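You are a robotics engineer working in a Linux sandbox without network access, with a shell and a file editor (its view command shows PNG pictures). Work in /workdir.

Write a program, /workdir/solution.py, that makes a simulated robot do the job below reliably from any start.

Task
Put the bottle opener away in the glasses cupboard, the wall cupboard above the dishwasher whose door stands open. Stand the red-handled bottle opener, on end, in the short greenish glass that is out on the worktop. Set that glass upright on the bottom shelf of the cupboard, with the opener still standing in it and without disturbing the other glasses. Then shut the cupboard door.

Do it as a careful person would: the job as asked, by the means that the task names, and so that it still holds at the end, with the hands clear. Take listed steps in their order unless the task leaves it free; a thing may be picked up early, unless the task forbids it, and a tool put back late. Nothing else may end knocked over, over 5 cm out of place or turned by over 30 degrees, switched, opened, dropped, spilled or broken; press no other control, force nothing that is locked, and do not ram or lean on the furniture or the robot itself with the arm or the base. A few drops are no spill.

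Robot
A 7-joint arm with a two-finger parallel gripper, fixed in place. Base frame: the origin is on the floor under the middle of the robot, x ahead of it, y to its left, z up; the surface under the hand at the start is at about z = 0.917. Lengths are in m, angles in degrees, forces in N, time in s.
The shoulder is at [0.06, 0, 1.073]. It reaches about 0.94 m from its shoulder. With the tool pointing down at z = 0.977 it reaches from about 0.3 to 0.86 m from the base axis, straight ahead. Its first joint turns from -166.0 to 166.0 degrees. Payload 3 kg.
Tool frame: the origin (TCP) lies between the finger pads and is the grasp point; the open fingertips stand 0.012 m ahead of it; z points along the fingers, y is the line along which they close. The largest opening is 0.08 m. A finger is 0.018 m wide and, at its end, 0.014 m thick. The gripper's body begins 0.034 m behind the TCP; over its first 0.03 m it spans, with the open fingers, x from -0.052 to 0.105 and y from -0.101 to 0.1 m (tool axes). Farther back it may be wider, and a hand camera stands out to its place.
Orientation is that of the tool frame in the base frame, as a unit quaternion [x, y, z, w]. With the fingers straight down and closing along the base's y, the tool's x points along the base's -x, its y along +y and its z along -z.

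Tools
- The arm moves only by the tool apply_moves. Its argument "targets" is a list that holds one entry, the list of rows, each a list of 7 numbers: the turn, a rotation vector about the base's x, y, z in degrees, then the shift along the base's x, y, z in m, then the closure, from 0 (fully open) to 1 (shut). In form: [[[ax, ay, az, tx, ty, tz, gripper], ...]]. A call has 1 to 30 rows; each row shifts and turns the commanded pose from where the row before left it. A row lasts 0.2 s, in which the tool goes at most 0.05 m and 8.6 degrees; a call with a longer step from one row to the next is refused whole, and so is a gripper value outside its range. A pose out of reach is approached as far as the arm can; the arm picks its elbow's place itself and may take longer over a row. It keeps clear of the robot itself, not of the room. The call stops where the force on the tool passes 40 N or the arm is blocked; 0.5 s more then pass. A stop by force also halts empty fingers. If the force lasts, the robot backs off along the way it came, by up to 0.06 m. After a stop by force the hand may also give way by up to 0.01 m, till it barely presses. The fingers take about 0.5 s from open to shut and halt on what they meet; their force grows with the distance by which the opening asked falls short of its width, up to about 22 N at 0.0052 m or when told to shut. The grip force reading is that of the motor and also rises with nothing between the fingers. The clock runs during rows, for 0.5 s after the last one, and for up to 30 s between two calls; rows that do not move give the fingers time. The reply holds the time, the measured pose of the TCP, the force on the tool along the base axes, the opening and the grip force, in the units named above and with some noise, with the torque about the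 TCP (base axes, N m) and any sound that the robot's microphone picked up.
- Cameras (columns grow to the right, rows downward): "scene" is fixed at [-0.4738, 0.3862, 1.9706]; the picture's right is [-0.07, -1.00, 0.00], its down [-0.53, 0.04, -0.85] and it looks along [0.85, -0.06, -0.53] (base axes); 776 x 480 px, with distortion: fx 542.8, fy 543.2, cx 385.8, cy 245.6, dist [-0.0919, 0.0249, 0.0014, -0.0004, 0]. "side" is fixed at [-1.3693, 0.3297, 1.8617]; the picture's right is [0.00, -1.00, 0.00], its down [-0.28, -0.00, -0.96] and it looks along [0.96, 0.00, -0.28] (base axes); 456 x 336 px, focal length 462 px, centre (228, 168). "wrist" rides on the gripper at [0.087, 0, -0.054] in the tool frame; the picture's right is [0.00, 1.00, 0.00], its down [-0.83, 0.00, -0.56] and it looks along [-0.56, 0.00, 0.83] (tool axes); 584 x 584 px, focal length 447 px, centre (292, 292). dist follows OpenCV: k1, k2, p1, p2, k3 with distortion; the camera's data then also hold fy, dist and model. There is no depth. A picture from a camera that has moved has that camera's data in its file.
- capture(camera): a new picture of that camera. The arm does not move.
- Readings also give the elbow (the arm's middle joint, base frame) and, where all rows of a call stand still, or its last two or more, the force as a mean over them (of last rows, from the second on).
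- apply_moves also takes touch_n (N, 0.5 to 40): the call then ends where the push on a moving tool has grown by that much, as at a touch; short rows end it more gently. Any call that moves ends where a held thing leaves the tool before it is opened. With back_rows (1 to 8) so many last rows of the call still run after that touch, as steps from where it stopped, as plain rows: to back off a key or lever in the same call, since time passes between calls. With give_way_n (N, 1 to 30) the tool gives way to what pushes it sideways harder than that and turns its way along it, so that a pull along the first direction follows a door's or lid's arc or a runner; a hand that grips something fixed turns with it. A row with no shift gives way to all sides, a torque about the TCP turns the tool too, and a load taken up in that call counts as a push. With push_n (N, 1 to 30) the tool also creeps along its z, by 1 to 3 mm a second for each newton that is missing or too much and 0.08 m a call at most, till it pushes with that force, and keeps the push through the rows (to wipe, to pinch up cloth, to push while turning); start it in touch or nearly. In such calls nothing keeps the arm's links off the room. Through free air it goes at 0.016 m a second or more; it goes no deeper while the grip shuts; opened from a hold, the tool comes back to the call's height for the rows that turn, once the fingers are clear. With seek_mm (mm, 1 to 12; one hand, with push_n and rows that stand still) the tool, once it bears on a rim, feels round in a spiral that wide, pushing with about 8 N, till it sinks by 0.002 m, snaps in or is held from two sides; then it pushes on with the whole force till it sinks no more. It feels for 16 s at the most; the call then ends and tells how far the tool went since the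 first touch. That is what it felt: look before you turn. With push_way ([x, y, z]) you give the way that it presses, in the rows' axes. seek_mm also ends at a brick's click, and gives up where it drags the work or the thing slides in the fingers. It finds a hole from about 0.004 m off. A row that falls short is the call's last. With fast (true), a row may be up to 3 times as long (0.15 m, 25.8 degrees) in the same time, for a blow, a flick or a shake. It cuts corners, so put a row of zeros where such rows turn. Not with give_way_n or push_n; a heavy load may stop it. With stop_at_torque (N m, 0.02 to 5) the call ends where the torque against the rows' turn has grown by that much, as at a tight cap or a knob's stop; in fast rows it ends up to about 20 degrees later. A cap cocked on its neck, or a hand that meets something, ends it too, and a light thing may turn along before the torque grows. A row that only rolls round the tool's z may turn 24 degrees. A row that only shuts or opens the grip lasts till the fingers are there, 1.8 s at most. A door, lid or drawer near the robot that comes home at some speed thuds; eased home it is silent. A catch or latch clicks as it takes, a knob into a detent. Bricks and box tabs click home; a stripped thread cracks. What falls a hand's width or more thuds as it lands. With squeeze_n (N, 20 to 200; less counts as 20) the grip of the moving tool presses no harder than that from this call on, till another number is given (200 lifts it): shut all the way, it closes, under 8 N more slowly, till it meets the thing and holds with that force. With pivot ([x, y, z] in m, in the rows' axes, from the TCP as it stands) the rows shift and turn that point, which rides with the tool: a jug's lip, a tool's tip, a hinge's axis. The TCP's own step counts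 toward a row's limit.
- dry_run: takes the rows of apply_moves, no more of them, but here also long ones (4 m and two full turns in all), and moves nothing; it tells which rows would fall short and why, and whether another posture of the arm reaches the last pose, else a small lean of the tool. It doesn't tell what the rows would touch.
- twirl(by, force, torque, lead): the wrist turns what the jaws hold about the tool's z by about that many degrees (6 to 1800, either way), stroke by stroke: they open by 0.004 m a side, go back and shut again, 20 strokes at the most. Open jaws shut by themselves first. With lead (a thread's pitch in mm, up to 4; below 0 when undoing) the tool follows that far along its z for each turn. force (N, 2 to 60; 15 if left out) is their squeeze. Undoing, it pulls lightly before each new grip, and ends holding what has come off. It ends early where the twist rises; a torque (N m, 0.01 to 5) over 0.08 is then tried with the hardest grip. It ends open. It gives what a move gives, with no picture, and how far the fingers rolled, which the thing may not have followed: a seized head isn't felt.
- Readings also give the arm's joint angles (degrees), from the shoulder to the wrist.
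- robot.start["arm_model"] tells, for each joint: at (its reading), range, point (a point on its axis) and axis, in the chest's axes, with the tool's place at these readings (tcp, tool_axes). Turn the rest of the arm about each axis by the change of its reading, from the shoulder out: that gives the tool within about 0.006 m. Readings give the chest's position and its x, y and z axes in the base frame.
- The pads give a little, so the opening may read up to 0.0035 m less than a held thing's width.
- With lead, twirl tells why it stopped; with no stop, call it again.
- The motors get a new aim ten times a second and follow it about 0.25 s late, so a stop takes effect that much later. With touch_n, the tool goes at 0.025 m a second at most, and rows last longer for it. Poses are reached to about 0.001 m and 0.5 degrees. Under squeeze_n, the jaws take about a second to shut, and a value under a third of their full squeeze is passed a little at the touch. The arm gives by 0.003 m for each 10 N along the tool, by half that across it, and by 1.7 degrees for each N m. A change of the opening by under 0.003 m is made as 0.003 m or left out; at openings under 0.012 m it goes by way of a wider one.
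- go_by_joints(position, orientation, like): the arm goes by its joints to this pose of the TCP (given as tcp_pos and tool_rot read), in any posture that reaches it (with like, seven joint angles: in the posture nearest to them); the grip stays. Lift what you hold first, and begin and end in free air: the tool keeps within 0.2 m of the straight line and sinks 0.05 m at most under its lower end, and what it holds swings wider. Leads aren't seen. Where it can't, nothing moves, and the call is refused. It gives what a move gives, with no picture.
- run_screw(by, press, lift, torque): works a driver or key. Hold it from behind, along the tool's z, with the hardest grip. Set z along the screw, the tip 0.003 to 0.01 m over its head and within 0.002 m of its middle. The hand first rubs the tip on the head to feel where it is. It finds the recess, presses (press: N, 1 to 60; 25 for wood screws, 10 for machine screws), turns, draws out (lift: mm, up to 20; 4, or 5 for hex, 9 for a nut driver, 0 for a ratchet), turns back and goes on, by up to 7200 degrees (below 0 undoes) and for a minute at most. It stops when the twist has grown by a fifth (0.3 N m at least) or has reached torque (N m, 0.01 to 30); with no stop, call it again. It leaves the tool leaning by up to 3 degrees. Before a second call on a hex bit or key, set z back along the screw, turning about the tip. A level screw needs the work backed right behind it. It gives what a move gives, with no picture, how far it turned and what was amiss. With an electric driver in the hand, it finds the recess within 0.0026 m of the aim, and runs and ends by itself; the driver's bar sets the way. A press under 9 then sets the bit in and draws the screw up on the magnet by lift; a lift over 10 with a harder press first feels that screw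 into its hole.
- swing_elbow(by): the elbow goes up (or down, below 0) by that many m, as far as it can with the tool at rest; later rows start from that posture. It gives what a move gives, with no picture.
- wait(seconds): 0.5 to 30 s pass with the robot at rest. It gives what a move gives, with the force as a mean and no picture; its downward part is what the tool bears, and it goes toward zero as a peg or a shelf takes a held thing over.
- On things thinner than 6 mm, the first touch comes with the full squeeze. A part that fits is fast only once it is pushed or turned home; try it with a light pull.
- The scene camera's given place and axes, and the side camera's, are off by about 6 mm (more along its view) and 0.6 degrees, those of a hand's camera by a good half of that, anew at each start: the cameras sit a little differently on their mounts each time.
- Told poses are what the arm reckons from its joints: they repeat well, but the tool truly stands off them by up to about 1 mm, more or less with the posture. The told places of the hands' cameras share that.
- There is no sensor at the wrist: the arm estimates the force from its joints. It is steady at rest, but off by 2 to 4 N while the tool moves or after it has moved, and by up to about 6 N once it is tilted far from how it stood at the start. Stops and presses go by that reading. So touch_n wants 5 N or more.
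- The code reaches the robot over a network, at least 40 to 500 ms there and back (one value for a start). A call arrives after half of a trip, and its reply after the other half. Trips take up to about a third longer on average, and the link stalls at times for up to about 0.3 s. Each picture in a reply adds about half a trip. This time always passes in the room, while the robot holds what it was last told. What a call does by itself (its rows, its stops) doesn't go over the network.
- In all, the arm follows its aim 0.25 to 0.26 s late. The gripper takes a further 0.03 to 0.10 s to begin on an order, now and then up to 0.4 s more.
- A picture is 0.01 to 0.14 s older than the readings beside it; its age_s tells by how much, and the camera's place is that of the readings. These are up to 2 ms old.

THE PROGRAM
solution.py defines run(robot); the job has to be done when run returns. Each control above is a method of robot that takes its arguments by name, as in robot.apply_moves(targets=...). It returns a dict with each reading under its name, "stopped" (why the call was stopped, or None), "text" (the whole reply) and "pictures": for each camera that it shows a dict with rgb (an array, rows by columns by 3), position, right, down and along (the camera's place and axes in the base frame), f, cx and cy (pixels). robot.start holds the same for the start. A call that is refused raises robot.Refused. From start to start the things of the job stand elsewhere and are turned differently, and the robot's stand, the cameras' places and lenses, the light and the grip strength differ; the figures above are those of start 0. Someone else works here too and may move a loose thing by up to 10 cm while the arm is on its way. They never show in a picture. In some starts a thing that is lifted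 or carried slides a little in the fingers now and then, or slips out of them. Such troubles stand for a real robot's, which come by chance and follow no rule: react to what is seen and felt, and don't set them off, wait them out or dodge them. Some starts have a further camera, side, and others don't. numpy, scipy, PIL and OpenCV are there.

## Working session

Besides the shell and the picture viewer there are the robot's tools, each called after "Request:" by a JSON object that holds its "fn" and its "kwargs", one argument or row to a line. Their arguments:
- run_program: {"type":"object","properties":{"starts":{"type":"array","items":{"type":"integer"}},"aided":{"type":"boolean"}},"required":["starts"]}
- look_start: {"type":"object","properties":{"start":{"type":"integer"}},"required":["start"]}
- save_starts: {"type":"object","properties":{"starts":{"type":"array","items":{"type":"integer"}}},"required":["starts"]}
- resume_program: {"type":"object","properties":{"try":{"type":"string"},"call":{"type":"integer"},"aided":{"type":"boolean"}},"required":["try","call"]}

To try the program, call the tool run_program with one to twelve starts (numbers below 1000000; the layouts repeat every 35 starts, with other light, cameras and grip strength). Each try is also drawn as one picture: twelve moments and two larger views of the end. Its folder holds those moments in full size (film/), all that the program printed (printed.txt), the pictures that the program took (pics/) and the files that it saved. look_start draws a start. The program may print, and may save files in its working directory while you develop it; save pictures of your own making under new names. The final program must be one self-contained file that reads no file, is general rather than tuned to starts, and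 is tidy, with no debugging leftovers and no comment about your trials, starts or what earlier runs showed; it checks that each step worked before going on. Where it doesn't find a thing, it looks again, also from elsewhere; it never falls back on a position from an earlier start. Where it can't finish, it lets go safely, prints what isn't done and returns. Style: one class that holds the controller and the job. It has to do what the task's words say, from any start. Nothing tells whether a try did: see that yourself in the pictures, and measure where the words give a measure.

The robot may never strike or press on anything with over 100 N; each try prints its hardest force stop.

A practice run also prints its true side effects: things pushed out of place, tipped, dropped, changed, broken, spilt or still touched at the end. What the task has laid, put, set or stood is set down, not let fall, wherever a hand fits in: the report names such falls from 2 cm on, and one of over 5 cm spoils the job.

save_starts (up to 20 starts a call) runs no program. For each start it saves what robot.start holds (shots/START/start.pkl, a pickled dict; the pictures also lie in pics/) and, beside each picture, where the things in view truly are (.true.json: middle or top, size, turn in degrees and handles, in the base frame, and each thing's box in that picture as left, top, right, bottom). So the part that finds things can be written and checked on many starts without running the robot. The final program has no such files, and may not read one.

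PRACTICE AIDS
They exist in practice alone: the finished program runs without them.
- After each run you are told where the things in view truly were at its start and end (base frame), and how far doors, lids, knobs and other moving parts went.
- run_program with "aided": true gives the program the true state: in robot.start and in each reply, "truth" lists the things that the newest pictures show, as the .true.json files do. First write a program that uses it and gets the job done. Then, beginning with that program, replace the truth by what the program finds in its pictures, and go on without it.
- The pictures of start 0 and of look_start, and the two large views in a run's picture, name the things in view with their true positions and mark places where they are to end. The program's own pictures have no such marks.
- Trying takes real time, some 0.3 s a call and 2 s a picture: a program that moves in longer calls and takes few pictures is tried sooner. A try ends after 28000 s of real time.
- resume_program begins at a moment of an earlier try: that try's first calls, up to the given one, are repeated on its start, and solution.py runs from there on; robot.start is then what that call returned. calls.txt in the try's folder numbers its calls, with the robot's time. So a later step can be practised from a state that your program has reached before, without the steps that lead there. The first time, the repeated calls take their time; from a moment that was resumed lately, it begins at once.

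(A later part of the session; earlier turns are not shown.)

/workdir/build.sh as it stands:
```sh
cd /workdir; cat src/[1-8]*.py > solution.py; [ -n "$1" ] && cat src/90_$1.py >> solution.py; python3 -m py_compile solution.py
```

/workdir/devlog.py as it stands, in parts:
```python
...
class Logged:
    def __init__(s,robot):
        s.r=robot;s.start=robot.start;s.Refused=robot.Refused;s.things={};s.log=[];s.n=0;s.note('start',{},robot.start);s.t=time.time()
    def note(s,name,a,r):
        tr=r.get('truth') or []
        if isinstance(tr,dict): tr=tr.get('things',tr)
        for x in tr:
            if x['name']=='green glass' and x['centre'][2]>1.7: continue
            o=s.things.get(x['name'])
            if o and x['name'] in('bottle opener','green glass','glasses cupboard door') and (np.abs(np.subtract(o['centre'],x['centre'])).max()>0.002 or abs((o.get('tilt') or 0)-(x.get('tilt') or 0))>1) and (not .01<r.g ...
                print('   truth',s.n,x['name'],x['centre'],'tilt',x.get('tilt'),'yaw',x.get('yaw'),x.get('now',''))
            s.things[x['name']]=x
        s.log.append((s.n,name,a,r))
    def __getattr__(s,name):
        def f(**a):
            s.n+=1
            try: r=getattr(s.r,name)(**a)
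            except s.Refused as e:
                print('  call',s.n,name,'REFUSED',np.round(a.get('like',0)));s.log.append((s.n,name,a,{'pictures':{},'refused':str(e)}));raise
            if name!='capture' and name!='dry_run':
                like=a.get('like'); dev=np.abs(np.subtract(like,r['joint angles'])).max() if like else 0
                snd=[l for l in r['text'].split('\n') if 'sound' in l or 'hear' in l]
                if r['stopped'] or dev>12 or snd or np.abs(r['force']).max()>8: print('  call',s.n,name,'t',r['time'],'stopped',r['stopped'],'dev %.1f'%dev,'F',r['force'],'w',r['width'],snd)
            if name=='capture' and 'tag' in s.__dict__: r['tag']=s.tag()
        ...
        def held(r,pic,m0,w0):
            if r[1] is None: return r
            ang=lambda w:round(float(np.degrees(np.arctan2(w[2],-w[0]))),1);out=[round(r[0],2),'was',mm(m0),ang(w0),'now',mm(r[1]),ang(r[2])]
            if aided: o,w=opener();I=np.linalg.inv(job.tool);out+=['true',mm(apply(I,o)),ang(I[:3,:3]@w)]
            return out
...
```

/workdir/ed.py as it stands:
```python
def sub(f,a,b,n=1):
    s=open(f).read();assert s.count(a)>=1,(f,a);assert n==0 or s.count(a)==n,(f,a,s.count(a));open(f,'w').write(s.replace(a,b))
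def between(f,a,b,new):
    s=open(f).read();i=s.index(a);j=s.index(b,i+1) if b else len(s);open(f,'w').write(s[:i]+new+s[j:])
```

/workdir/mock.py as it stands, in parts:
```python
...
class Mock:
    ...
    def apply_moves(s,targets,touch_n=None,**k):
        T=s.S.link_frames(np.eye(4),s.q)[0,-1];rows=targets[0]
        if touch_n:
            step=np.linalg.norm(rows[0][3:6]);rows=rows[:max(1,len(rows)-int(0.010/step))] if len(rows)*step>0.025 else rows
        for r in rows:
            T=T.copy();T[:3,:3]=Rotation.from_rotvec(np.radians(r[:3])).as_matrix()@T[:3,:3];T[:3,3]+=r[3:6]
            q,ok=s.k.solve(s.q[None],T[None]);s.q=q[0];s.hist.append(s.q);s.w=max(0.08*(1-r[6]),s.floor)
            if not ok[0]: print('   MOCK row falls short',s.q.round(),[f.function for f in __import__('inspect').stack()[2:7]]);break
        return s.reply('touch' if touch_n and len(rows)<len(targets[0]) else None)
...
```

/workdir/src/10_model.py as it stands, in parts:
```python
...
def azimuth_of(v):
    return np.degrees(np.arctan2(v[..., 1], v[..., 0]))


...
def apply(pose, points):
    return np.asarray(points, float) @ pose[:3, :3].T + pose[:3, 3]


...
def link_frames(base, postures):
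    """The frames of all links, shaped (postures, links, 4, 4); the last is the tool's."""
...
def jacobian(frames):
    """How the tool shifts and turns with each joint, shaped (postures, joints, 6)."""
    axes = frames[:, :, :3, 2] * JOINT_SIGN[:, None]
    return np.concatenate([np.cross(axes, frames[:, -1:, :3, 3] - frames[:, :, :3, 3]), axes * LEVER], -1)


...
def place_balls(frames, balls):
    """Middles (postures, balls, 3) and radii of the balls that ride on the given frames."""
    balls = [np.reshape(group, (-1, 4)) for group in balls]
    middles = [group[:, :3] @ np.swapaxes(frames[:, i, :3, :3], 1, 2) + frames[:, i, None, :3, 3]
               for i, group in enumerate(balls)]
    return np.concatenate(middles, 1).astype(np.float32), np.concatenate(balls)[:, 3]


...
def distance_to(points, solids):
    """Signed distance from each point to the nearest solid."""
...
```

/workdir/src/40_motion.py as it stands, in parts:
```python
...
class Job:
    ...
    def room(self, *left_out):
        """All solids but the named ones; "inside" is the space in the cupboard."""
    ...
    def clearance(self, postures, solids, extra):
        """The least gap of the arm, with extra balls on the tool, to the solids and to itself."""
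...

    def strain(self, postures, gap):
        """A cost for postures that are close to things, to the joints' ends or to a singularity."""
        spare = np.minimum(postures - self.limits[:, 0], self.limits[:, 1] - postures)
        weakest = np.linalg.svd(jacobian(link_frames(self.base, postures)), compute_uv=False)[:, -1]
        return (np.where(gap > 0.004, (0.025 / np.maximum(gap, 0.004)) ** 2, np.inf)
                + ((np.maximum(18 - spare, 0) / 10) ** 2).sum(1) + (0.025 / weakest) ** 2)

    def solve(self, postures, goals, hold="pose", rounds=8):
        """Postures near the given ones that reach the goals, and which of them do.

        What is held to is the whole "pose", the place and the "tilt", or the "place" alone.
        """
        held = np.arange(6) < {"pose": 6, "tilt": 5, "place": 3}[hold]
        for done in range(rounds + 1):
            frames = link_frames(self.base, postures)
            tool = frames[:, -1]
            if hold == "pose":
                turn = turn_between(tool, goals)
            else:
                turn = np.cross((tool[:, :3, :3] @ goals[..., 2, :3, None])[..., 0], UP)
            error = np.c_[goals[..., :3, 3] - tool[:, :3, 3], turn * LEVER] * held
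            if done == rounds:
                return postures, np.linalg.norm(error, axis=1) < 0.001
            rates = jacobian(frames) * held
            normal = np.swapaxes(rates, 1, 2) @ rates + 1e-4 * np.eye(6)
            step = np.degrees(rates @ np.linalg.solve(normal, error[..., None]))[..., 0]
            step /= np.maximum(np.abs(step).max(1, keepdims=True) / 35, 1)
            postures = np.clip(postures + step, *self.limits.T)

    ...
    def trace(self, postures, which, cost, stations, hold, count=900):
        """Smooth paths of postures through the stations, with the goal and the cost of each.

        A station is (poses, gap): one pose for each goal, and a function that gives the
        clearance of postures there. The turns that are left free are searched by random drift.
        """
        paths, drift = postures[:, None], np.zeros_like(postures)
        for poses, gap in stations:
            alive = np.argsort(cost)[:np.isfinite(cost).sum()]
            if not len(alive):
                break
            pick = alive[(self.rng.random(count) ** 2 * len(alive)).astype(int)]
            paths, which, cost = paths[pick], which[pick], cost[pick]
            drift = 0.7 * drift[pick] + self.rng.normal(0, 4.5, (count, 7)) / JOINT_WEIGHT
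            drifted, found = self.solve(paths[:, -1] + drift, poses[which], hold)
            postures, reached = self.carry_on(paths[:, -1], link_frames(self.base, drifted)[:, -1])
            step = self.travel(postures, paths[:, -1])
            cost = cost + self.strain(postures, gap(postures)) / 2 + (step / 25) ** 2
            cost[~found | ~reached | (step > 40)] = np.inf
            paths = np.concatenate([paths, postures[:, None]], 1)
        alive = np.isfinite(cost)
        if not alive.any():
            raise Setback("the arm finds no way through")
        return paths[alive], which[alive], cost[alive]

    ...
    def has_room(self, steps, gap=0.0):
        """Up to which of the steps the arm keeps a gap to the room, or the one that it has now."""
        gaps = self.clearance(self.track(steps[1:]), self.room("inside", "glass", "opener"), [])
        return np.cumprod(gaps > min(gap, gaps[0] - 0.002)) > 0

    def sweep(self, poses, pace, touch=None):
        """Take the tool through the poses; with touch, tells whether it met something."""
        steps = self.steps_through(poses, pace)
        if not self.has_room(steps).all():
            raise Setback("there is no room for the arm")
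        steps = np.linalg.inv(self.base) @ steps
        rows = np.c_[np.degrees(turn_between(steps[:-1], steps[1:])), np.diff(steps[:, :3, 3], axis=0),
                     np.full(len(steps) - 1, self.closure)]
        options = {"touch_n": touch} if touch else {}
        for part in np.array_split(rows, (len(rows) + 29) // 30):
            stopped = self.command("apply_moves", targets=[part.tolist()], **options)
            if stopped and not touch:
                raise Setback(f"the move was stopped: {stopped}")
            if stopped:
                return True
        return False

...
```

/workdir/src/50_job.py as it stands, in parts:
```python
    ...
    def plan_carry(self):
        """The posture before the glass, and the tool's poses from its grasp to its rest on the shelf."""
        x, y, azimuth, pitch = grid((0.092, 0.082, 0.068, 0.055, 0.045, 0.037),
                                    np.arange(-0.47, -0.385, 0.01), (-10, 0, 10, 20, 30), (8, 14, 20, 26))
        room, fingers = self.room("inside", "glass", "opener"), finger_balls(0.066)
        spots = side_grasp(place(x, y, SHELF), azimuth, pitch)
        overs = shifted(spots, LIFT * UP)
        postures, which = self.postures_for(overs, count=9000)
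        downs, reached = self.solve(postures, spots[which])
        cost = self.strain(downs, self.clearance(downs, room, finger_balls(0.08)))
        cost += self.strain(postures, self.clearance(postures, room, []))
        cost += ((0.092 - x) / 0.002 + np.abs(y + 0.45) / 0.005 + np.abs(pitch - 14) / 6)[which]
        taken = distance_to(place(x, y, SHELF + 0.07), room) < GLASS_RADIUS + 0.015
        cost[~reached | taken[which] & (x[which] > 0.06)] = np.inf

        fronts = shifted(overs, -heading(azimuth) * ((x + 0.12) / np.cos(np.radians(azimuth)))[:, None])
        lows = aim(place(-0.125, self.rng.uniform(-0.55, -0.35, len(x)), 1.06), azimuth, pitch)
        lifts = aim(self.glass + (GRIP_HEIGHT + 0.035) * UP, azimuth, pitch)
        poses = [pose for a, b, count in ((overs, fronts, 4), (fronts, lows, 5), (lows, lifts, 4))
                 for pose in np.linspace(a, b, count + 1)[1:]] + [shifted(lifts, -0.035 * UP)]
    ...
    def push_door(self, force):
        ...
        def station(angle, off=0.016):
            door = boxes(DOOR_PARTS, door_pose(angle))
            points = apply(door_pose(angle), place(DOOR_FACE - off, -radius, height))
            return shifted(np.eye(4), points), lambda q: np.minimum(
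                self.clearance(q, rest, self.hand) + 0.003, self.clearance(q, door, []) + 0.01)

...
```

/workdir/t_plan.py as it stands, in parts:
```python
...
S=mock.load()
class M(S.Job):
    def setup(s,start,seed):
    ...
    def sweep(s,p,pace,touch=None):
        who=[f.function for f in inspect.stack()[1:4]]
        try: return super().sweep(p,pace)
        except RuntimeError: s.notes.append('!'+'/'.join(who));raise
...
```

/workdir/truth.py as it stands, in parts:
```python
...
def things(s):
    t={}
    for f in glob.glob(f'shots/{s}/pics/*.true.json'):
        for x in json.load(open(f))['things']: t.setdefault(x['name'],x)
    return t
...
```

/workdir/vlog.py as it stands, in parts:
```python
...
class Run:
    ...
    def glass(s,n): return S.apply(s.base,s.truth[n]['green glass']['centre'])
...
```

```bash
cd /workdir && export OMP_NUM_THREADS=1 OPENBLAS_NUM_THREADS=1 && cat > t_carry.py <<'E'
import sys,re
src=open('t_plan.py').read().split('for a in sys.argv')[0];exec(src)
for a in sys.argv[1:]:
    start=int(a);m=mock.Mock(S,start);j=M(m);j.setup(start,0);j.base=j.TB;j.door=62;j.tumblers=j.T;j.glass=j.G
    tr=j.trace;out=[]
    def trace(p,w,c,st,hold,count=900):
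        alive=[]
        def wrapg(g):
            def f(q): r=g(q);alive.append(int((r>.004).mean()*100));return r
            return f
        try: r=tr(p,w,c,[(a,wrapg(g)) for a,g in st],hold,count);out.append('%.1f'%r[2].min());return r
        except RuntimeError: out.append('FAIL %d %s'%(np.isfinite(c).sum(),alive));raise
    j.trace=trace
    for k in range(4):
        try: h,P=j.plan_carry()
        except RuntimeError as e: out.append(str(e)[:20])
    print(start,j.base[:2,3],round(S.azimuth_of(j.base[:3,0])),j.glass[:2],out,h.round())
E
(python3 t_carry.py $(seq 0 2 34) > v/p0.txt 2>&1 & python3 t_carry.py $(seq 1 2 34) > v/p1.txt 2>&1; wait; cat v/p0.txt v/p1.txt | cut -c1-300)
```

```text
0 [-0.533 -0.753] 0 [-0.03  -0.316] ['11.3', '12.2', '11.7', '12.4'] [  -3.   36.   77.  134. -115.   97.  -44.]
2 [-0.533 -0.653] 0 [ 0.023 -0.184] ['12.8', '15.5', '13.5', '13.1'] [  -4.   61.   81.  125. -134.  111.  -58.]
4 [-0.583 -0.903] 45 [-0.021 -0.43 ] ['20.1', '20.3', '20.3', '20.4'] [ -8.  28.  30. 111. -93.  87. -45.]
6 [-0.533 -0.753] 90 [ 0.095 -0.253] ['12.7', '14.4', 'FAIL 3506 [95, 100, 100, 97, 99, 99, 100, 100, 99, 99, 100, 100, 100, 0]', 'the arm finds no way', '12.9'] [ -59.   32.   25.  105. -105.   72.  -49.]
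8 [-0.583 -0.703] 45 [ 0.052 -0.344] ['13.8', '12.5', '12.3', '12.2'] [ -52.   79.   85.  109. -141.  135.  -62.]
10 [-0.683 -0.602] 45 [ 0.016 -0.322] ['17.1', '12.8', '13.4', '12.5'] [ -64.   72.   81.  113. -138.  123.  -62.]
12 [-0.633 -0.453] 0 [-0.067 -0.375] ['12.4', '13.9', '12.8', '12.6'] [ -50.   52.   94.  151. -115.  119.  -42.]
14 [-0.583 -0.703] 45 [ 0.059 -0.237] ['16.4', '13.4', '13.2', '20.3'] [ -22.   83.   80.   67. -144.  133.  -68.]
16 [-0.533 -0.653] 45 [-0.081 -0.124] ['12.0', '12.9', '14.0', '13.4'] [ -48.   59.   84.  135. -132.  112.  -55.]
18 [-0.583 -0.703] 45 [-0.242 -0.397] ['14.5', '11.6', '11.3', '11.6'] [-49.  50.  94. 145. -84. 134. -20.]
20 [-0.583 -0.703] 45 [ 0.07  -0.435] ['12.9', '12.8', '12.3', '11.8'] [ -64.   78.   86.  118. -141.  134.  -61.]
22 [-0.583 -0.703] 45 [-0.229 -0.235] ['12.1', '11.9', '11.7', '11.4'] [ -45.   77.   92.  148. -136.  140.  -55.]
24 [-0.633 -0.653] 0 [ 0.063 -0.266] ['13.8', 'FAIL 2876 [97, 98, 92, 91, 99, 99, 99, 100, 100, 100, 100, 100, 100, 0]', 'the arm finds no way', '22.0', '13.1'] [  -5.   65.   75.  106. -134.  111.  -62.]
26 [-0.683 -0.503] 0 [-0.098 -0.33 ] ['11.7', '13.3', '13.2', '12.7'] [ -52.   33.   96.  152. -117.   93.  -42.]
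28 [-0.583 -0.703] 45 [-0.107 -0.211] ['12.4', '12.3', '12.0', '11.9'] [ -41.   78.   87.  124. -139.  136.  -60.]
30 [-0.633 -0.653] 45 [ 0.025 -0.337] ['13.9', '13.0', '12.4', '12.0'] [ -67.   66.   82.  124. -135.  117.  -59.]
32 [-0.533 -0.653] 0 [ 0.031 -0.188] ['13.2', '24.2', '13.5', '13.1'] [  -6.   61.   80.  125. -135.  109.  -58.]
34 [-0.833 -0.553] 0 [-0.101 -0.504] ['24.8', '22.5', '23.0', '23.3'] [ -4.  24.  34. 119. -98.  81. -43.]
1 [-0.633 -0.803] 45 [-0.13  -0.429] ['10.7', '11.5', '10.9', '10.7'] [ -57.   73.   89.  135. -130.  137.  -52.]
3 [-0.783 -0.503] 0 [-0.029 -0.136] ['18.5', '15.6', '14.2', '14.1'] [  10.   32.   36.  107. -110.   64.  -54.]
5 [-0.533 -0.653] 45 [-0.231 -0.285] ['10.8', '12.0', '12.6', '12.2'] [-39.  60.  94. 145. -93. 141. -23.]
7 [-0.883 -0.503] 0 [-0.198 -0.213] ['39.9', '42.0', '51.5', '50.7'] [   4.   16.   37.  133. -126.   67.  -34.]
9 [-0.683 -0.503] 0 [-0.099 -0.297] ['13.1', '15.3', '14.0', '13.2'] [ 135.  -61.  -85.  150. -127.  111.  -55.]
11 [-0.683 -0.602] 45 [-0.161 -0.395] ['15.6', '12.2', '14.8', '14.3'] [-31.   7.  38. 140. -80.  85. -35.]
13 [-0.633 -0.753] 0 [-0.009 -0.31 ] ['11.6', '11.8', '11.8', '12.1'] [  28.   28.   34.  113. -104.   79.  -46.]
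15 [-0.583 -0.703] 45 [-0.122 -0.24 ] ['12.4', '12.0', '14.1', '11.6'] [ -47.   77.   88.  133. -138.  137.  -58.]
17 [-0.583 -0.603] 45 [ 0.122 -0.307] ['13.5', '14.0', '13.5', '13.5'] [ -60.   72.   80.  108. -138.  123.  -62.]
19 [-0.533 -0.753] 0 [-0.195 -0.254] ['11.3', '12.4', '11.7', '12.4'] [  -3.   28.   90.  147. -114.   89.  -40.]
21 [-0.633 -0.753] 45 [ 0.014 -0.157] ['22.2', '14.0', '13.5', 'FAIL 2955 [95, 100, 99, 99, 100, 100, 100, 100, 100, 100, 100, 100, 100, 0]', 'the arm finds no way'] [ -14.   43.   36.   92. -111.   77.  -56.]
23 [-0.583 -0.703] 45 [ 0.051 -0.211] ['14.3', '14.3', '14.0', '14.8'] [ 17.  29.  -7. 106. -90.  65. -47.]
25 [-0.533 -0.753] 90 [-0.106 -0.216] ['11.6', '13.0', '12.0', '11.6'] [-34.  19.  18. 122. -90.  79. -41.]
27 [-0.783 -0.503] 0 [-0.064 -0.121] ['FAIL 2364 [97, 99, 99, 98, 99, 100, 100, 100, 100, 100, 99, 99, 99, 0]', 'the arm finds no way', '16.9', '14.3', '16.6'] [ -18.   52.   71.  118. -137.   85.  -59.]
29 [-0.583 -0.803] 45 [ 0.026 -0.374] ['11.4', '11.8', '11.6', '11.2'] [ -48.   73.   82.  111. -137.  127.  -61.]
31 [-0.683 -0.602] 45 [-0.185 -0.349] ['12.3', '12.0', '12.4', '11.3'] [ -75.   74.   93.  151. -129.  140.  -50.]
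33 [-0.633 -0.553] 0 [-0.09 -0.19] ['12.3', '15.0', '13.1', '14.9'] [ -28.   26.   87.  145. -121.   81.  -42.]
```

```bash
cd /workdir && export OMP_NUM_THREADS=1 OPENBLAS_NUM_THREADS=1 && python3 - <<'E'
from ed import *
f='src/50_job.py'
sub(f,'(-10, 0, 10, 20, 30), (8, 14, 20, 26))\n        room, fingers','(-10, 0, 10, 20, 30), (10, 14, 20, 26))\n        room, fingers')
sub(f,'np.abs(pitch - 14) / 6)[which]','np.maximum(pitch - 14, 6 * (14 - pitch)) / 6)[which]')
sub(f,'self.clearance(q, door, []) + 0.01)','self.clearance(q, door, []))')
sub('src/40_motion.py','self.has_room(steps).all()','self.has_room(steps, -0.02 if touch else 0.0).all()')
sub('t_plan.py','try: return super().sweep(p,pace)','try: return super().sweep(p,pace,touch and -1)')
sub('mock.py','        if touch_n:\n','        if touch_n and touch_n>0:\n')
E
./build.sh; (python3 t_carry.py $(seq 0 2 34) > v/p0.txt 2>&1 & python3 t_carry.py $(seq 1 2 34) > v/p1.txt 2>&1; wait; cat v/p0.txt v/p1.txt | cut -c1-300)
```

```text
0 [-0.533 -0.753] 0 [-0.03  -0.316] ['11.3', '12.3', '11.7', '12.4'] [ -11.   34.   81.  139. -120.   91.  -45.]
2 [-0.533 -0.653] 0 [ 0.023 -0.184] ['12.9', '13.4', '13.5', '13.1'] [  -5.   61.   81.  126. -135.  110.  -58.]
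4 [-0.583 -0.903] 45 [-0.021 -0.43 ] ['20.1', '20.3', '20.3', '20.4'] [ -8.  28.  30. 112. -93.  86. -44.]
6 [-0.533 -0.753] 90 [ 0.095 -0.253] ['12.8', '14.6', '24.8', '12.8'] [ -59.   31.   25.  107. -106.   70.  -48.]
8 [-0.583 -0.703] 45 [ 0.052 -0.344] ['13.7', '12.5', '12.3', '12.1'] [ -53.   78.   85.  111. -141.  134.  -62.]
10 [-0.683 -0.602] 45 [ 0.016 -0.322] ['14.1', '12.2', '13.2', '12.4'] [ -62.   73.   82.  110. -139.  126.  -62.]
12 [-0.633 -0.453] 0 [-0.067 -0.375] ['12.4', '14.0', '12.8', '12.6'] [ -50.   50.   94.  151. -114.  118.  -41.]
14 [-0.583 -0.703] 45 [ 0.059 -0.237] ['FAIL 3165 [97, 99, 100, 95, 98, 99, 100, 100, 99, 100, 100, 100, 100, 0]', 'the arm finds no way', '13.2', '13.3', '18.8'] [ -27.   81.   80.   76. -143.  131.  -67.]
16 [-0.533 -0.653] 45 [-0.081 -0.124] ['12.1', '12.9', '13.2', '13.4'] [ -48.   58.   84.  135. -131.  112.  -55.]
18 [-0.583 -0.703] 45 [-0.242 -0.397] ['14.7', '11.6', '11.3', '12.4'] [-59.  56. 103. 160. -96. 133. -28.]
20 [-0.583 -0.703] 45 [ 0.07  -0.435] ['12.9', '12.9', '12.2', '11.8'] [ -64.   78.   86.  117. -141.  135.  -62.]
22 [-0.583 -0.703] 45 [-0.229 -0.235] ['12.1', '11.9', '11.8', '11.4'] [ -45.   78.   92.  147. -135.  141.  -55.]
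24 [-0.633 -0.653] 0 [ 0.063 -0.266] ['13.6', 'FAIL 2808 [97, 97, 91, 90, 99, 99, 100, 100, 100, 100, 100, 100, 100, 0]', 'the arm finds no way', '20.1', '13.3'] [   2.   70.   75.   97. -135.  118.  -63.]
26 [-0.683 -0.503] 0 [-0.098 -0.33 ] ['11.7', '13.1', '13.1', '12.7'] [ -53.   35.   97.  153. -119.   93.  -42.]
28 [-0.583 -0.703] 45 [-0.107 -0.211] ['12.8', '12.3', '12.0', '12.0'] [ -43.   78.   87.  126. -140.  136.  -60.]
30 [-0.633 -0.653] 45 [ 0.025 -0.337] ['14.1', '13.1', '12.9', '12.0'] [ -68.   65.   82.  125. -136.  116.  -59.]
32 [-0.533 -0.653] 0 [ 0.031 -0.188] ['13.0', '13.5', '13.5', '13.1'] [  -3.   61.   80.  123. -133.  112.  -58.]
34 [-0.833 -0.553] 0 [-0.101 -0.504] ['24.9', '22.4', '23.2', '23.0'] [ 43.  25. -18. 114. -81.  69. -45.]
1 [-0.633 -0.803] 45 [-0.13  -0.429] ['10.7', '11.5', '10.9', '10.7'] [ -57.   72.   89.  135. -130.  137.  -52.]
3 [-0.783 -0.503] 0 [-0.029 -0.136] ['FAIL 2440 [98, 99, 99, 96, 99, 99, 100, 99, 100, 100, 99, 99, 100, 0]', 'the arm finds no way', '16.6', '14.2', '13.2'] [   7.   31.   38.  109. -113.   61.  -53.]
5 [-0.533 -0.653] 45 [-0.231 -0.285] ['10.9', '11.9', '12.6', '12.2'] [-39.  60.  94. 144. -92. 141. -23.]
7 [-0.883 -0.503] 0 [-0.198 -0.213] ['39.9', '42.6', '44.8', '40.2'] [  14.    9.   20.  134. -134.   49.  -29.]
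9 [-0.683 -0.503] 0 [-0.099 -0.297] ['13.0', '15.6', '13.9', '13.2'] [ 133.  -62.  -85.  151. -128.  110.  -56.]
11 [-0.683 -0.602] 45 [-0.161 -0.395] ['15.1', '12.2', '14.7', '14.4'] [-32.   8.  40. 139. -80.  86. -35.]
13 [-0.633 -0.753] 0 [-0.009 -0.31 ] ['11.7', '11.8', '11.8', '11.8'] [  29.   31.   35.  110. -102.   82.  -47.]
15 [-0.583 -0.703] 45 [-0.122 -0.24 ] ['12.3', '12.1', '13.7', '11.5'] [ -46.   77.   88.  131. -138.  138.  -58.]
17 [-0.583 -0.603] 45 [ 0.122 -0.307] ['13.1', '14.2', '13.4', '13.4'] [ -59.   72.   80.  107. -137.  124.  -62.]
19 [-0.533 -0.753] 0 [-0.195 -0.254] ['11.3', '12.0', '11.7', '12.4'] [   4.   25.   85.  144. -108.   89.  -39.]
21 [-0.633 -0.753] 45 [ 0.014 -0.157] ['13.3', '13.9', '13.4', 'FAIL 2932 [95, 100, 100, 99, 100, 100, 100, 100, 100, 100, 100, 100, 100, 0]', 'the arm finds no way'] [ -17.   39.   36.   99. -116.   70.  -54.]
23 [-0.583 -0.703] 45 [ 0.051 -0.211] ['14.6', '14.5', '14.1', '14.9'] [  -6.   27.   19.  110. -102.   70.  -46.]
25 [-0.533 -0.753] 90 [-0.106 -0.216] ['11.6', '12.9', '12.0', '11.6'] [-34.  19.  18. 122. -91.  78. -41.]
27 [-0.783 -0.503] 0 [-0.064 -0.121] ['21.6', '15.5', '14.2', '15.9'] [   4.   33.   47.  111. -112.   69.  -53.]
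29 [-0.583 -0.803] 45 [ 0.026 -0.374] ['11.4', '11.8', '11.6', '11.2'] [ -50.   72.   82.  114. -138.  125.  -61.]
31 [-0.683 -0.602] 45 [-0.185 -0.349] ['12.3', '12.0', '12.7', '11.3'] [ -76.   74.   93.  152. -129.  139.  -50.]
33 [-0.633 -0.553] 0 [-0.09 -0.19] ['12.4', '14.9', '13.2', '14.9'] [ -21.   28.   82.  142. -116.   87.  -42.]
```

```bash
cd /workdir && export OMP_NUM_THREADS=1 OPENBLAS_NUM_THREADS=1 && python3 - <<'E'
import sys
src=open('t_plan.py').read().split('for a in sys.argv')[0];exec(src)
for start in (14,3):
    m=mock.Mock(S,start);j=M(m);j.setup(start,0);j.base=j.TB;j.door=62;j.tumblers=j.T;j.glass=j.G
    tr=j.trace;last={}
    def trace(p,w,c,st,hold,count=900):
        def wrapg(g):
            def f(q): r=g(q);last['q']=q;last['r']=r;return r
            return f
        return tr(p,w,c,[(a,wrapg(g)) for a,g in st],hold,count)
    j.trace=trace
    try: j.plan_carry()
    except RuntimeError as e: print(e)
    q=last['q'][:5];print(q.round(),last['r'][:5]);F=S.link_frames(j.base,q)
    print(np.degrees(np.arcsin(-F[:,-1,2,2])),F[0,:,:3,3])
    mid,rad=S.place_balls(F,S.LINK_BALLS);d=S.distance_to(mid,j.room("inside","glass","opener"))-rad;k=d[0,4:].argmin()+4;print(k,mid[0,k],rad[k],d[0,k])
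E
```

```text
the arm finds no way through
[[ 122.  -80. -100.  107. -156.  102.  -74.]
 [ 123.  -81. -100.  106. -156.  105.  -73.]
 [ 116.  -79. -101.  112. -159.   91.  -75.]
 [ 137.  -84.  -99.   89. -151.  123.  -70.]
 [ 129.  -82. -100.   99. -153.  113.  -71.]] [-0.007 -0.006 -0.01   0.001 -0.003]
[14.    14.    14.102 14.    14.   ] [[-0.54  -0.66   1.073]
 [-0.54  -0.66   1.073]
 [-0.237 -0.732  1.126]
 [-0.216 -0.654  1.111]
 [-0.15  -0.274  1.036]
 [-0.15  -0.274  1.036]
 [ 0.059 -0.237  0.962]]
19 [-0.175 -0.293  0.957] 0.054 -0.006870983630418777
the arm finds no way through
[[   0.   80.   75.   77. -147.  110.  -71.]
 [ -18.   77.   75.   99. -156.   84.  -75.]
 [ -23.   76.   75.  101. -159.   73.  -76.]
 [  -7.   78.   75.   87. -149.  102.  -72.]
 [ -17.   76.   74.   98. -154.   85.  -74.]] [-0.002 -0.009 -0.012 -0.003 -0.007]
[14. 14. 14. 14. 14.] [[-0.723 -0.503  1.073]
 [-0.723 -0.503  1.073]
 [-0.411 -0.502  1.126]
 [-0.408 -0.423  1.105]
 [-0.232 -0.078  1.04 ]
 [-0.232 -0.078  1.04 ]
 [-0.029 -0.136  0.962]]
19 [-0.264 -0.087  0.962] 0.054 -0.002138792067766189
```

```bash
cd /workdir && export OMP_NUM_THREADS=1 OPENBLAS_NUM_THREADS=1 && python3 - <<'E'
from ed import *
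f='src/40_motion.py'
between(f,'    def strain(','    def solve(','''    def strain(self, postures, gap):
        """A cost for being near things, the joints' ends or a singularity, and for a low elbow."""
        frames = link_frames(self.base, postures)
        spare = np.minimum(postures - self.limits[:, 0], self.limits[:, 1] - postures)
        weakest = np.linalg.svd(jacobian(frames), compute_uv=False)[:, -1]
        return (np.where(gap > 0.004, (0.025 / np.maximum(gap, 0.004)) ** 2, np.inf)
                + ((np.maximum(18 - spare, 0) / 10) ** 2).sum(1)
                + (0.025 / weakest) ** 2 + 0.6 * frames[:, 3, 2, 2] ** 2)

''')
sub(f,'''        paths, drift = postures[:, None], np.zeros_like(postures)
        for poses, gap in stations:
''','''        paths, drift = postures[:, None], np.zeros_like(postures)
        for poses, gap in stations:  # a run without drift tells which beginnings may end well
            postures = self.solve(postures, poses[which], hold, 3)[0]
        cost = cost + np.minimum(self.strain(postures, gap(postures)), 15) / 2
        for poses, gap in stations:
''')
E
./build.sh; (python3 t_carry.py $(seq 0 2 34) > v/p0.txt 2>&1 & python3 t_carry.py $(seq 1 2 34) > v/p1.txt 2>&1; wait; cat v/p0.txt v/p1.txt | cut -c1-300)
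```

```text
0 [-0.533 -0.753] 0 [-0.03  -0.316] ['11.8', '13.0', '12.4', '11.9'] [ 65.  16.   5. 123. -81.  72. -44.]
2 [-0.533 -0.653] 0 [ 0.023 -0.184] ['13.0', '15.8', '17.5', '13.4'] [ 68.  22.  -4. 114. -83.  67. -48.]
4 [-0.583 -0.903] 45 [-0.021 -0.43 ] ['21.2', '21.2', '21.0', '22.9'] [ -8.  27.  30. 113. -94.  85. -44.]
6 [-0.533 -0.753] 90 [ 0.095 -0.253] ['13.2', '13.1', '15.9', '13.7'] [-25.  33. -15.  99. -79.  59. -54.]
8 [-0.583 -0.703] 45 [ 0.052 -0.344] ['12.6', '12.4', '13.0', '12.5'] [-17.  22.  24. 117. -90.  74. -46.]
10 [-0.683 -0.602] 45 [ 0.016 -0.322] ['13.6', '14.7', '16.0', '15.7'] [ -32.   22.   29.  120. -104.   73.  -43.]
12 [-0.633 -0.453] 0 [-0.067 -0.375] ['22.6', '17.9', '17.6', '18.5'] [117. -22. -77. 149. -96.  87. -38.]
14 [-0.583 -0.703] 45 [ 0.059 -0.237] ['13.1', '13.0', '13.4', '13.1'] [-10.  30.  23. 105. -93.  74. -51.]
16 [-0.533 -0.653] 45 [-0.081 -0.124] ['13.3', '15.5', '13.6', '14.0'] [ -2.  17.  32. 124. -90.  75. -44.]
18 [-0.583 -0.703] 45 [-0.242 -0.397] ['12.8', '13.8', '14.1', '12.5'] [ -1.   3.  37. 140. -56.  92. -32.]
20 [-0.583 -0.703] 45 [ 0.07  -0.435] ['12.4', '12.3', '12.5', '12.4'] [-11.  22.  12. 114. -80.  77. -46.]
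22 [-0.583 -0.703] 45 [-0.229 -0.235] ['12.0', '11.9', '12.3', '12.1'] [  2.   5.  37. 139. -80.  76. -39.]
24 [-0.633 -0.653] 0 [ 0.063 -0.266] ['13.2', '13.5', '13.2', '13.2'] [ 38.  29.  14. 104. -90.  69. -52.]
26 [-0.683 -0.503] 0 [-0.098 -0.33 ] ['18.3', '15.6', '15.6', '16.0'] [ 99.  -6. -57. 148. -99.  65. -38.]
28 [-0.583 -0.703] 45 [-0.107 -0.211] ['12.2', '12.1', '12.6', '12.3'] [ -4.  18.  31. 123. -87.  78. -43.]
30 [-0.633 -0.653] 45 [ 0.025 -0.337] ['12.8', '12.7', '14.9', '12.6'] [-21.  21.  23. 117. -90.  73. -46.]
32 [-0.533 -0.653] 0 [ 0.031 -0.188] ['13.0', '14.9', '18.6', '13.4'] [ 68.  21.  -5. 115. -84.  65. -48.]
34 [-0.833 -0.553] 0 [-0.101 -0.504] ['29.9', '28.6', '26.7', '28.9'] [ -20.   22.   47.  126. -108.   77.  -42.]
1 [-0.633 -0.803] 45 [-0.13  -0.429] ['11.2', '11.2', '11.5', '11.2'] [ -1.  16.  21. 123. -74.  85. -41.]
3 [-0.783 -0.503] 0 [-0.029 -0.136] ['15.0', '17.0', '17.2', '14.5'] [   6.   30.   38.  110. -115.   59.  -53.]
5 [-0.533 -0.653] 45 [-0.231 -0.285] ['15.5', '15.8', '13.6', '13.8'] [  3.  -6.  42. 149. -63.  80. -36.]
7 [-0.883 -0.503] 0 [-0.198 -0.213] ['47.6', '49.1', '48.7', '47.6'] [  16.   10.   20.  133. -130.   51.  -31.]
9 [-0.683 -0.503] 0 [-0.099 -0.297] ['18.1', '19.4', '17.8', '19.5'] [ 114.  -30.  -75.  155. -122.   75.  -46.]
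11 [-0.683 -0.602] 45 [-0.161 -0.395] ['19.2', '18.6', '20.6', '23.6'] [-91. -58.  93. 143. -19.  39. -72.]
13 [-0.633 -0.753] 0 [-0.009 -0.31 ] ['11.9', '11.9', '12.1', '12.1'] [ 34.  29.  29. 107. -93.  77. -50.]
15 [-0.583 -0.703] 45 [-0.122 -0.24 ] ['12.1', '12.0', '12.3', '12.1'] [ -4.  16.  32. 125. -82.  82. -42.]
17 [-0.583 -0.603] 45 [ 0.122 -0.307] ['14.4', '15.0', '15.3', '15.1'] [ -2.  25.  -2. 108. -83.  67. -50.]
19 [-0.533 -0.753] 0 [-0.195 -0.254] ['11.5', '12.5', '12.3', '11.8'] [ 74.  14.  16. 126. -76.  81. -41.]
21 [-0.633 -0.753] 45 [ 0.014 -0.157] ['15.6', '13.8', '15.7', '14.9'] [  -6.   31.   16.  102. -109.   49.  -52.]
23 [-0.583 -0.703] 45 [ 0.051 -0.211] ['16.8', '16.2', '17.7', '16.9'] [ -6.  30.  21. 106. -99.  75. -48.]
25 [-0.533 -0.753] 90 [-0.106 -0.216] ['11.9', '11.9', '14.4', '12.7'] [ -4.  20. -15. 118. -75.  69. -46.]
27 [-0.783 -0.503] 0 [-0.064 -0.121] ['15.0', '17.1', '17.7', '15.4'] [  -3.   34.   53.  114. -117.   69.  -54.]
29 [-0.583 -0.803] 45 [ 0.026 -0.374] ['11.7', '11.5', '11.9', '11.7'] [ -6.  25.  19. 111. -86.  76. -48.]
31 [-0.683 -0.602] 45 [-0.185 -0.349] ['15.3', '16.5', '15.0', '15.6'] [-65. -25.  71. 153. -78.  45. -40.]
33 [-0.633 -0.553] 0 [-0.09 -0.19] ['17.8', '17.1', '15.4', '15.9'] [ 12.   7.  47. 138. -98.  65. -41.]
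```

```bash
cd /workdir && export OMP_NUM_THREADS=1 OPENBLAS_NUM_THREADS=1; (timeout 560 python3 t_plan.py $(seq 0 2 34) > v/p0.txt 2>&1 & timeout 560 python3 t_plan.py $(seq 1 2 34) > v/p1.txt 2>&1; wait; cat v/p0.txt v/p1.txt | cut -c1-300)
```

```text
0 calls 55 jumps 14 path 1110 t 17 lean -20 pitch 33 | grasp -27 20 | at [ 0.092 -0.45 ] | ok
2 calls 74 jumps 23 path 1452 t 20 Setback: the arm cannot reach the glass. | LAID | lean -10 pitch 25 | grasp -8 14 | at [ 0.092 -0.45 ] | ok
4 calls 48 jumps 18 path 1087 t 17 lean -30 pitch 17 | grasp -23 20 | at [ 0.082 -0.45 ] | ok
6 calls 57 jumps 23 path 1192 t 16 lean -10 pitch 33 | grasp -13 20 | at [ 0.092 -0.45 ] | ok
8 calls 53 jumps 22 path 1154 t 19 lean -30 pitch 17 | grasp -24 14 | at [ 0.092 -0.45 ] | ok
10 calls 57 jumps 19 path 1178 t 18 lean -30 pitch 17 | grasp -23 14 | at [ 0.092 -0.45 ] | ok
12 calls 55 jumps 21 path 1240 t 18 lean -40 pitch 17 | grasp -30 20 | at [ 0.092 -0.44 ] | ok
14 calls 60 jumps 26 path 1243 t 19 lean -20 pitch 25 | grasp -17 20 | at [ 0.092 -0.45 ] | ok
16 calls 56 jumps 18 path 1181 t 16 lean 10 pitch 33 | grasp 4 20 | at [ 0.092 -0.45 ] | ok
18 calls 52 jumps 18 path 1052 t 15 lean -30 pitch 33 | grasp -31 14 | at [ 0.092 -0.45 ] | ok
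20 calls 50 jumps 18 path 998 t 15 lean -40 pitch 17 | grasp -42 20 | at [ 0.092 -0.45 ] | ok
22 calls 57 jumps 25 path 1274 t 17 lean -0 pitch 25 | grasp -7 20 | at [ 0.092 -0.45 ] | ok
24 calls 52 jumps 18 path 1363 t 15 lean -20 pitch 25 | grasp -16 14 | at [ 0.092 -0.45 ] | ok
26 calls 74 jumps 22 path 1405 t 25 Setback: the arm cannot reach the glass. | LAID | lean -30 pitch 33 | grasp -37 14 | at [ 0.092 -0.45 ] | ok
28 calls 54 jumps 22 path 1185 t 16 lean -10 pitch 33 | grasp -14 20 | at [ 0.092 -0.45 ] | ok
30 calls 51 jumps 19 path 1170 t 17 lean -20 pitch 33 | grasp -10 20 | at [ 0.092 -0.45 ] | ok
32 calls 52 jumps 15 path 1095 t 16 lean -10 pitch 25 | grasp -11 20 | at [ 0.092 -0.45 ] | ok
34 calls 53 jumps 15 path 1247 t 14 lean -50 pitch 17 | grasp -52 14 | at [ 0.068 -0.46 ] | odd in go/push_glass_in/push_glass_in | PUSHED to 0.084 | at [ 0.084 -0.46 ] | ok
1 calls 55 jumps 19 path 999 t 18 lean -40 pitch 25 | grasp -33 20 | at [ 0.092 -0.45 ] | ok
3 calls 61 jumps 20 path 1240 t 16 lean -0 pitch 33 | grasp -12 20 | at [ 0.092 -0.45 ] | ok
5 calls 52 jumps 16 path 1101 t 16 lean -20 pitch 17 | grasp -14 20 | at [ 0.092 -0.45 ] | ok
7 calls 67 jumps 16 path 1423 t 14 lean 80 pitch 33 | grasp 5 14 | at [ 0.037 -0.44 ] | off 11 in go/push_glass_in/push_glass_in | odd in go/push_glass_in/push_glass_in | PUSHED to 0.084 | at [ 0.084 -0.44 ] | ok
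9 calls 59 jumps 15 path 1261 t 17 lean -20 pitch 25 | grasp -18 20 | at [ 0.092 -0.46 ] | ok
11 calls 59 jumps 21 path 1463 t 20 lean -40 pitch 25 | grasp -45 14 | at [ 0.092 -0.45 ] | ok
13 calls 51 jumps 17 path 1033 t 14 lean -10 pitch 33 | grasp -16 20 | at [ 0.092 -0.45 ] | ok
15 calls 55 jumps 21 path 1141 t 18 lean -10 pitch 33 | grasp -15 20 | at [ 0.092 -0.45 ] | ok
17 calls 57 jumps 22 path 1129 t 14 lean -40 pitch 17 | grasp -34 20 | at [ 0.092 -0.45 ] | ok
19 calls 58 jumps 21 path 1205 t 17 lean -0 pitch 33 | grasp -4 20 | at [ 0.092 -0.45 ] | ok
21 calls 53 jumps 20 path 1204 t 17 lean -10 pitch 17 | grasp 2 14 | at [ 0.092 -0.45 ] | ok
23 calls 54 jumps 22 path 1213 t 16 lean -10 pitch 33 | grasp -18 14 | at [ 0.092 -0.45 ] | ok
25 calls 52 jumps 17 path 1161 t 16 lean -10 pitch 25 | grasp -16 20 | at [ 0.092 -0.45 ] | ok
27 calls 62 jumps 23 path 1467 t 15 lean 80 pitch 33 | grasp 9 14 | at [ 0.092 -0.45 ] | ok
29 calls 53 jumps 21 path 1124 t 18 lean -30 pitch 33 | grasp -20 20 | at [ 0.092 -0.45 ] | ok
31 calls 62 jumps 24 path 1385 t 22 lean -30 pitch 17 | grasp -25 20 | at [ 0.092 -0.45 ] | ok
33 calls 55 jumps 13 path 1174 t 15 lean -10 pitch 33 | grasp -1 14 | at [ 0.092 -0.45 ] | ok
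```

```bash
cd /workdir && python3 - <<'E'
from ed import *
sub('devlog.py',"""            s.things[x['name']]=x
""","""            s.things[x['name']]=x
            w=r.get('width')
            if w and (x['name']=='bottle opener' and .01<w<.03 or x['name']=='green glass' and .05<w<.072):
                from scipy.spatial.transform import Rotation
                R=Rotation.from_quat(r['tool_rot']).inv();p=R.apply(np.subtract(x['centre'],r['tcp_pos']));ang=x.get('tilt')
                if x['name']=='bottle opener':
                    v=R.apply(np.subtract(x['centre'],x['handles'][0]));v/=np.linalg.norm(v);p=p-v*.048;ang=np.degrees(np.arctan2(v[2],-v[0]))
                old=s.held.get(x['name'])
                if not old or np.abs(old[0]-p).max()>.002 or abs(old[1]-ang)>2.5:
                    s.held[x['name']]=(p,ang);print('   held',s.n,x['name'],(p*1000).round(1),round(float(ang),1),'w',w)
            elif w: s.held.pop(x['name'],None)
""")
sub('devlog.py',"s.things={};","s.things={};s.held={};")
E
./build.sh dev
```

```text
(no output)
```

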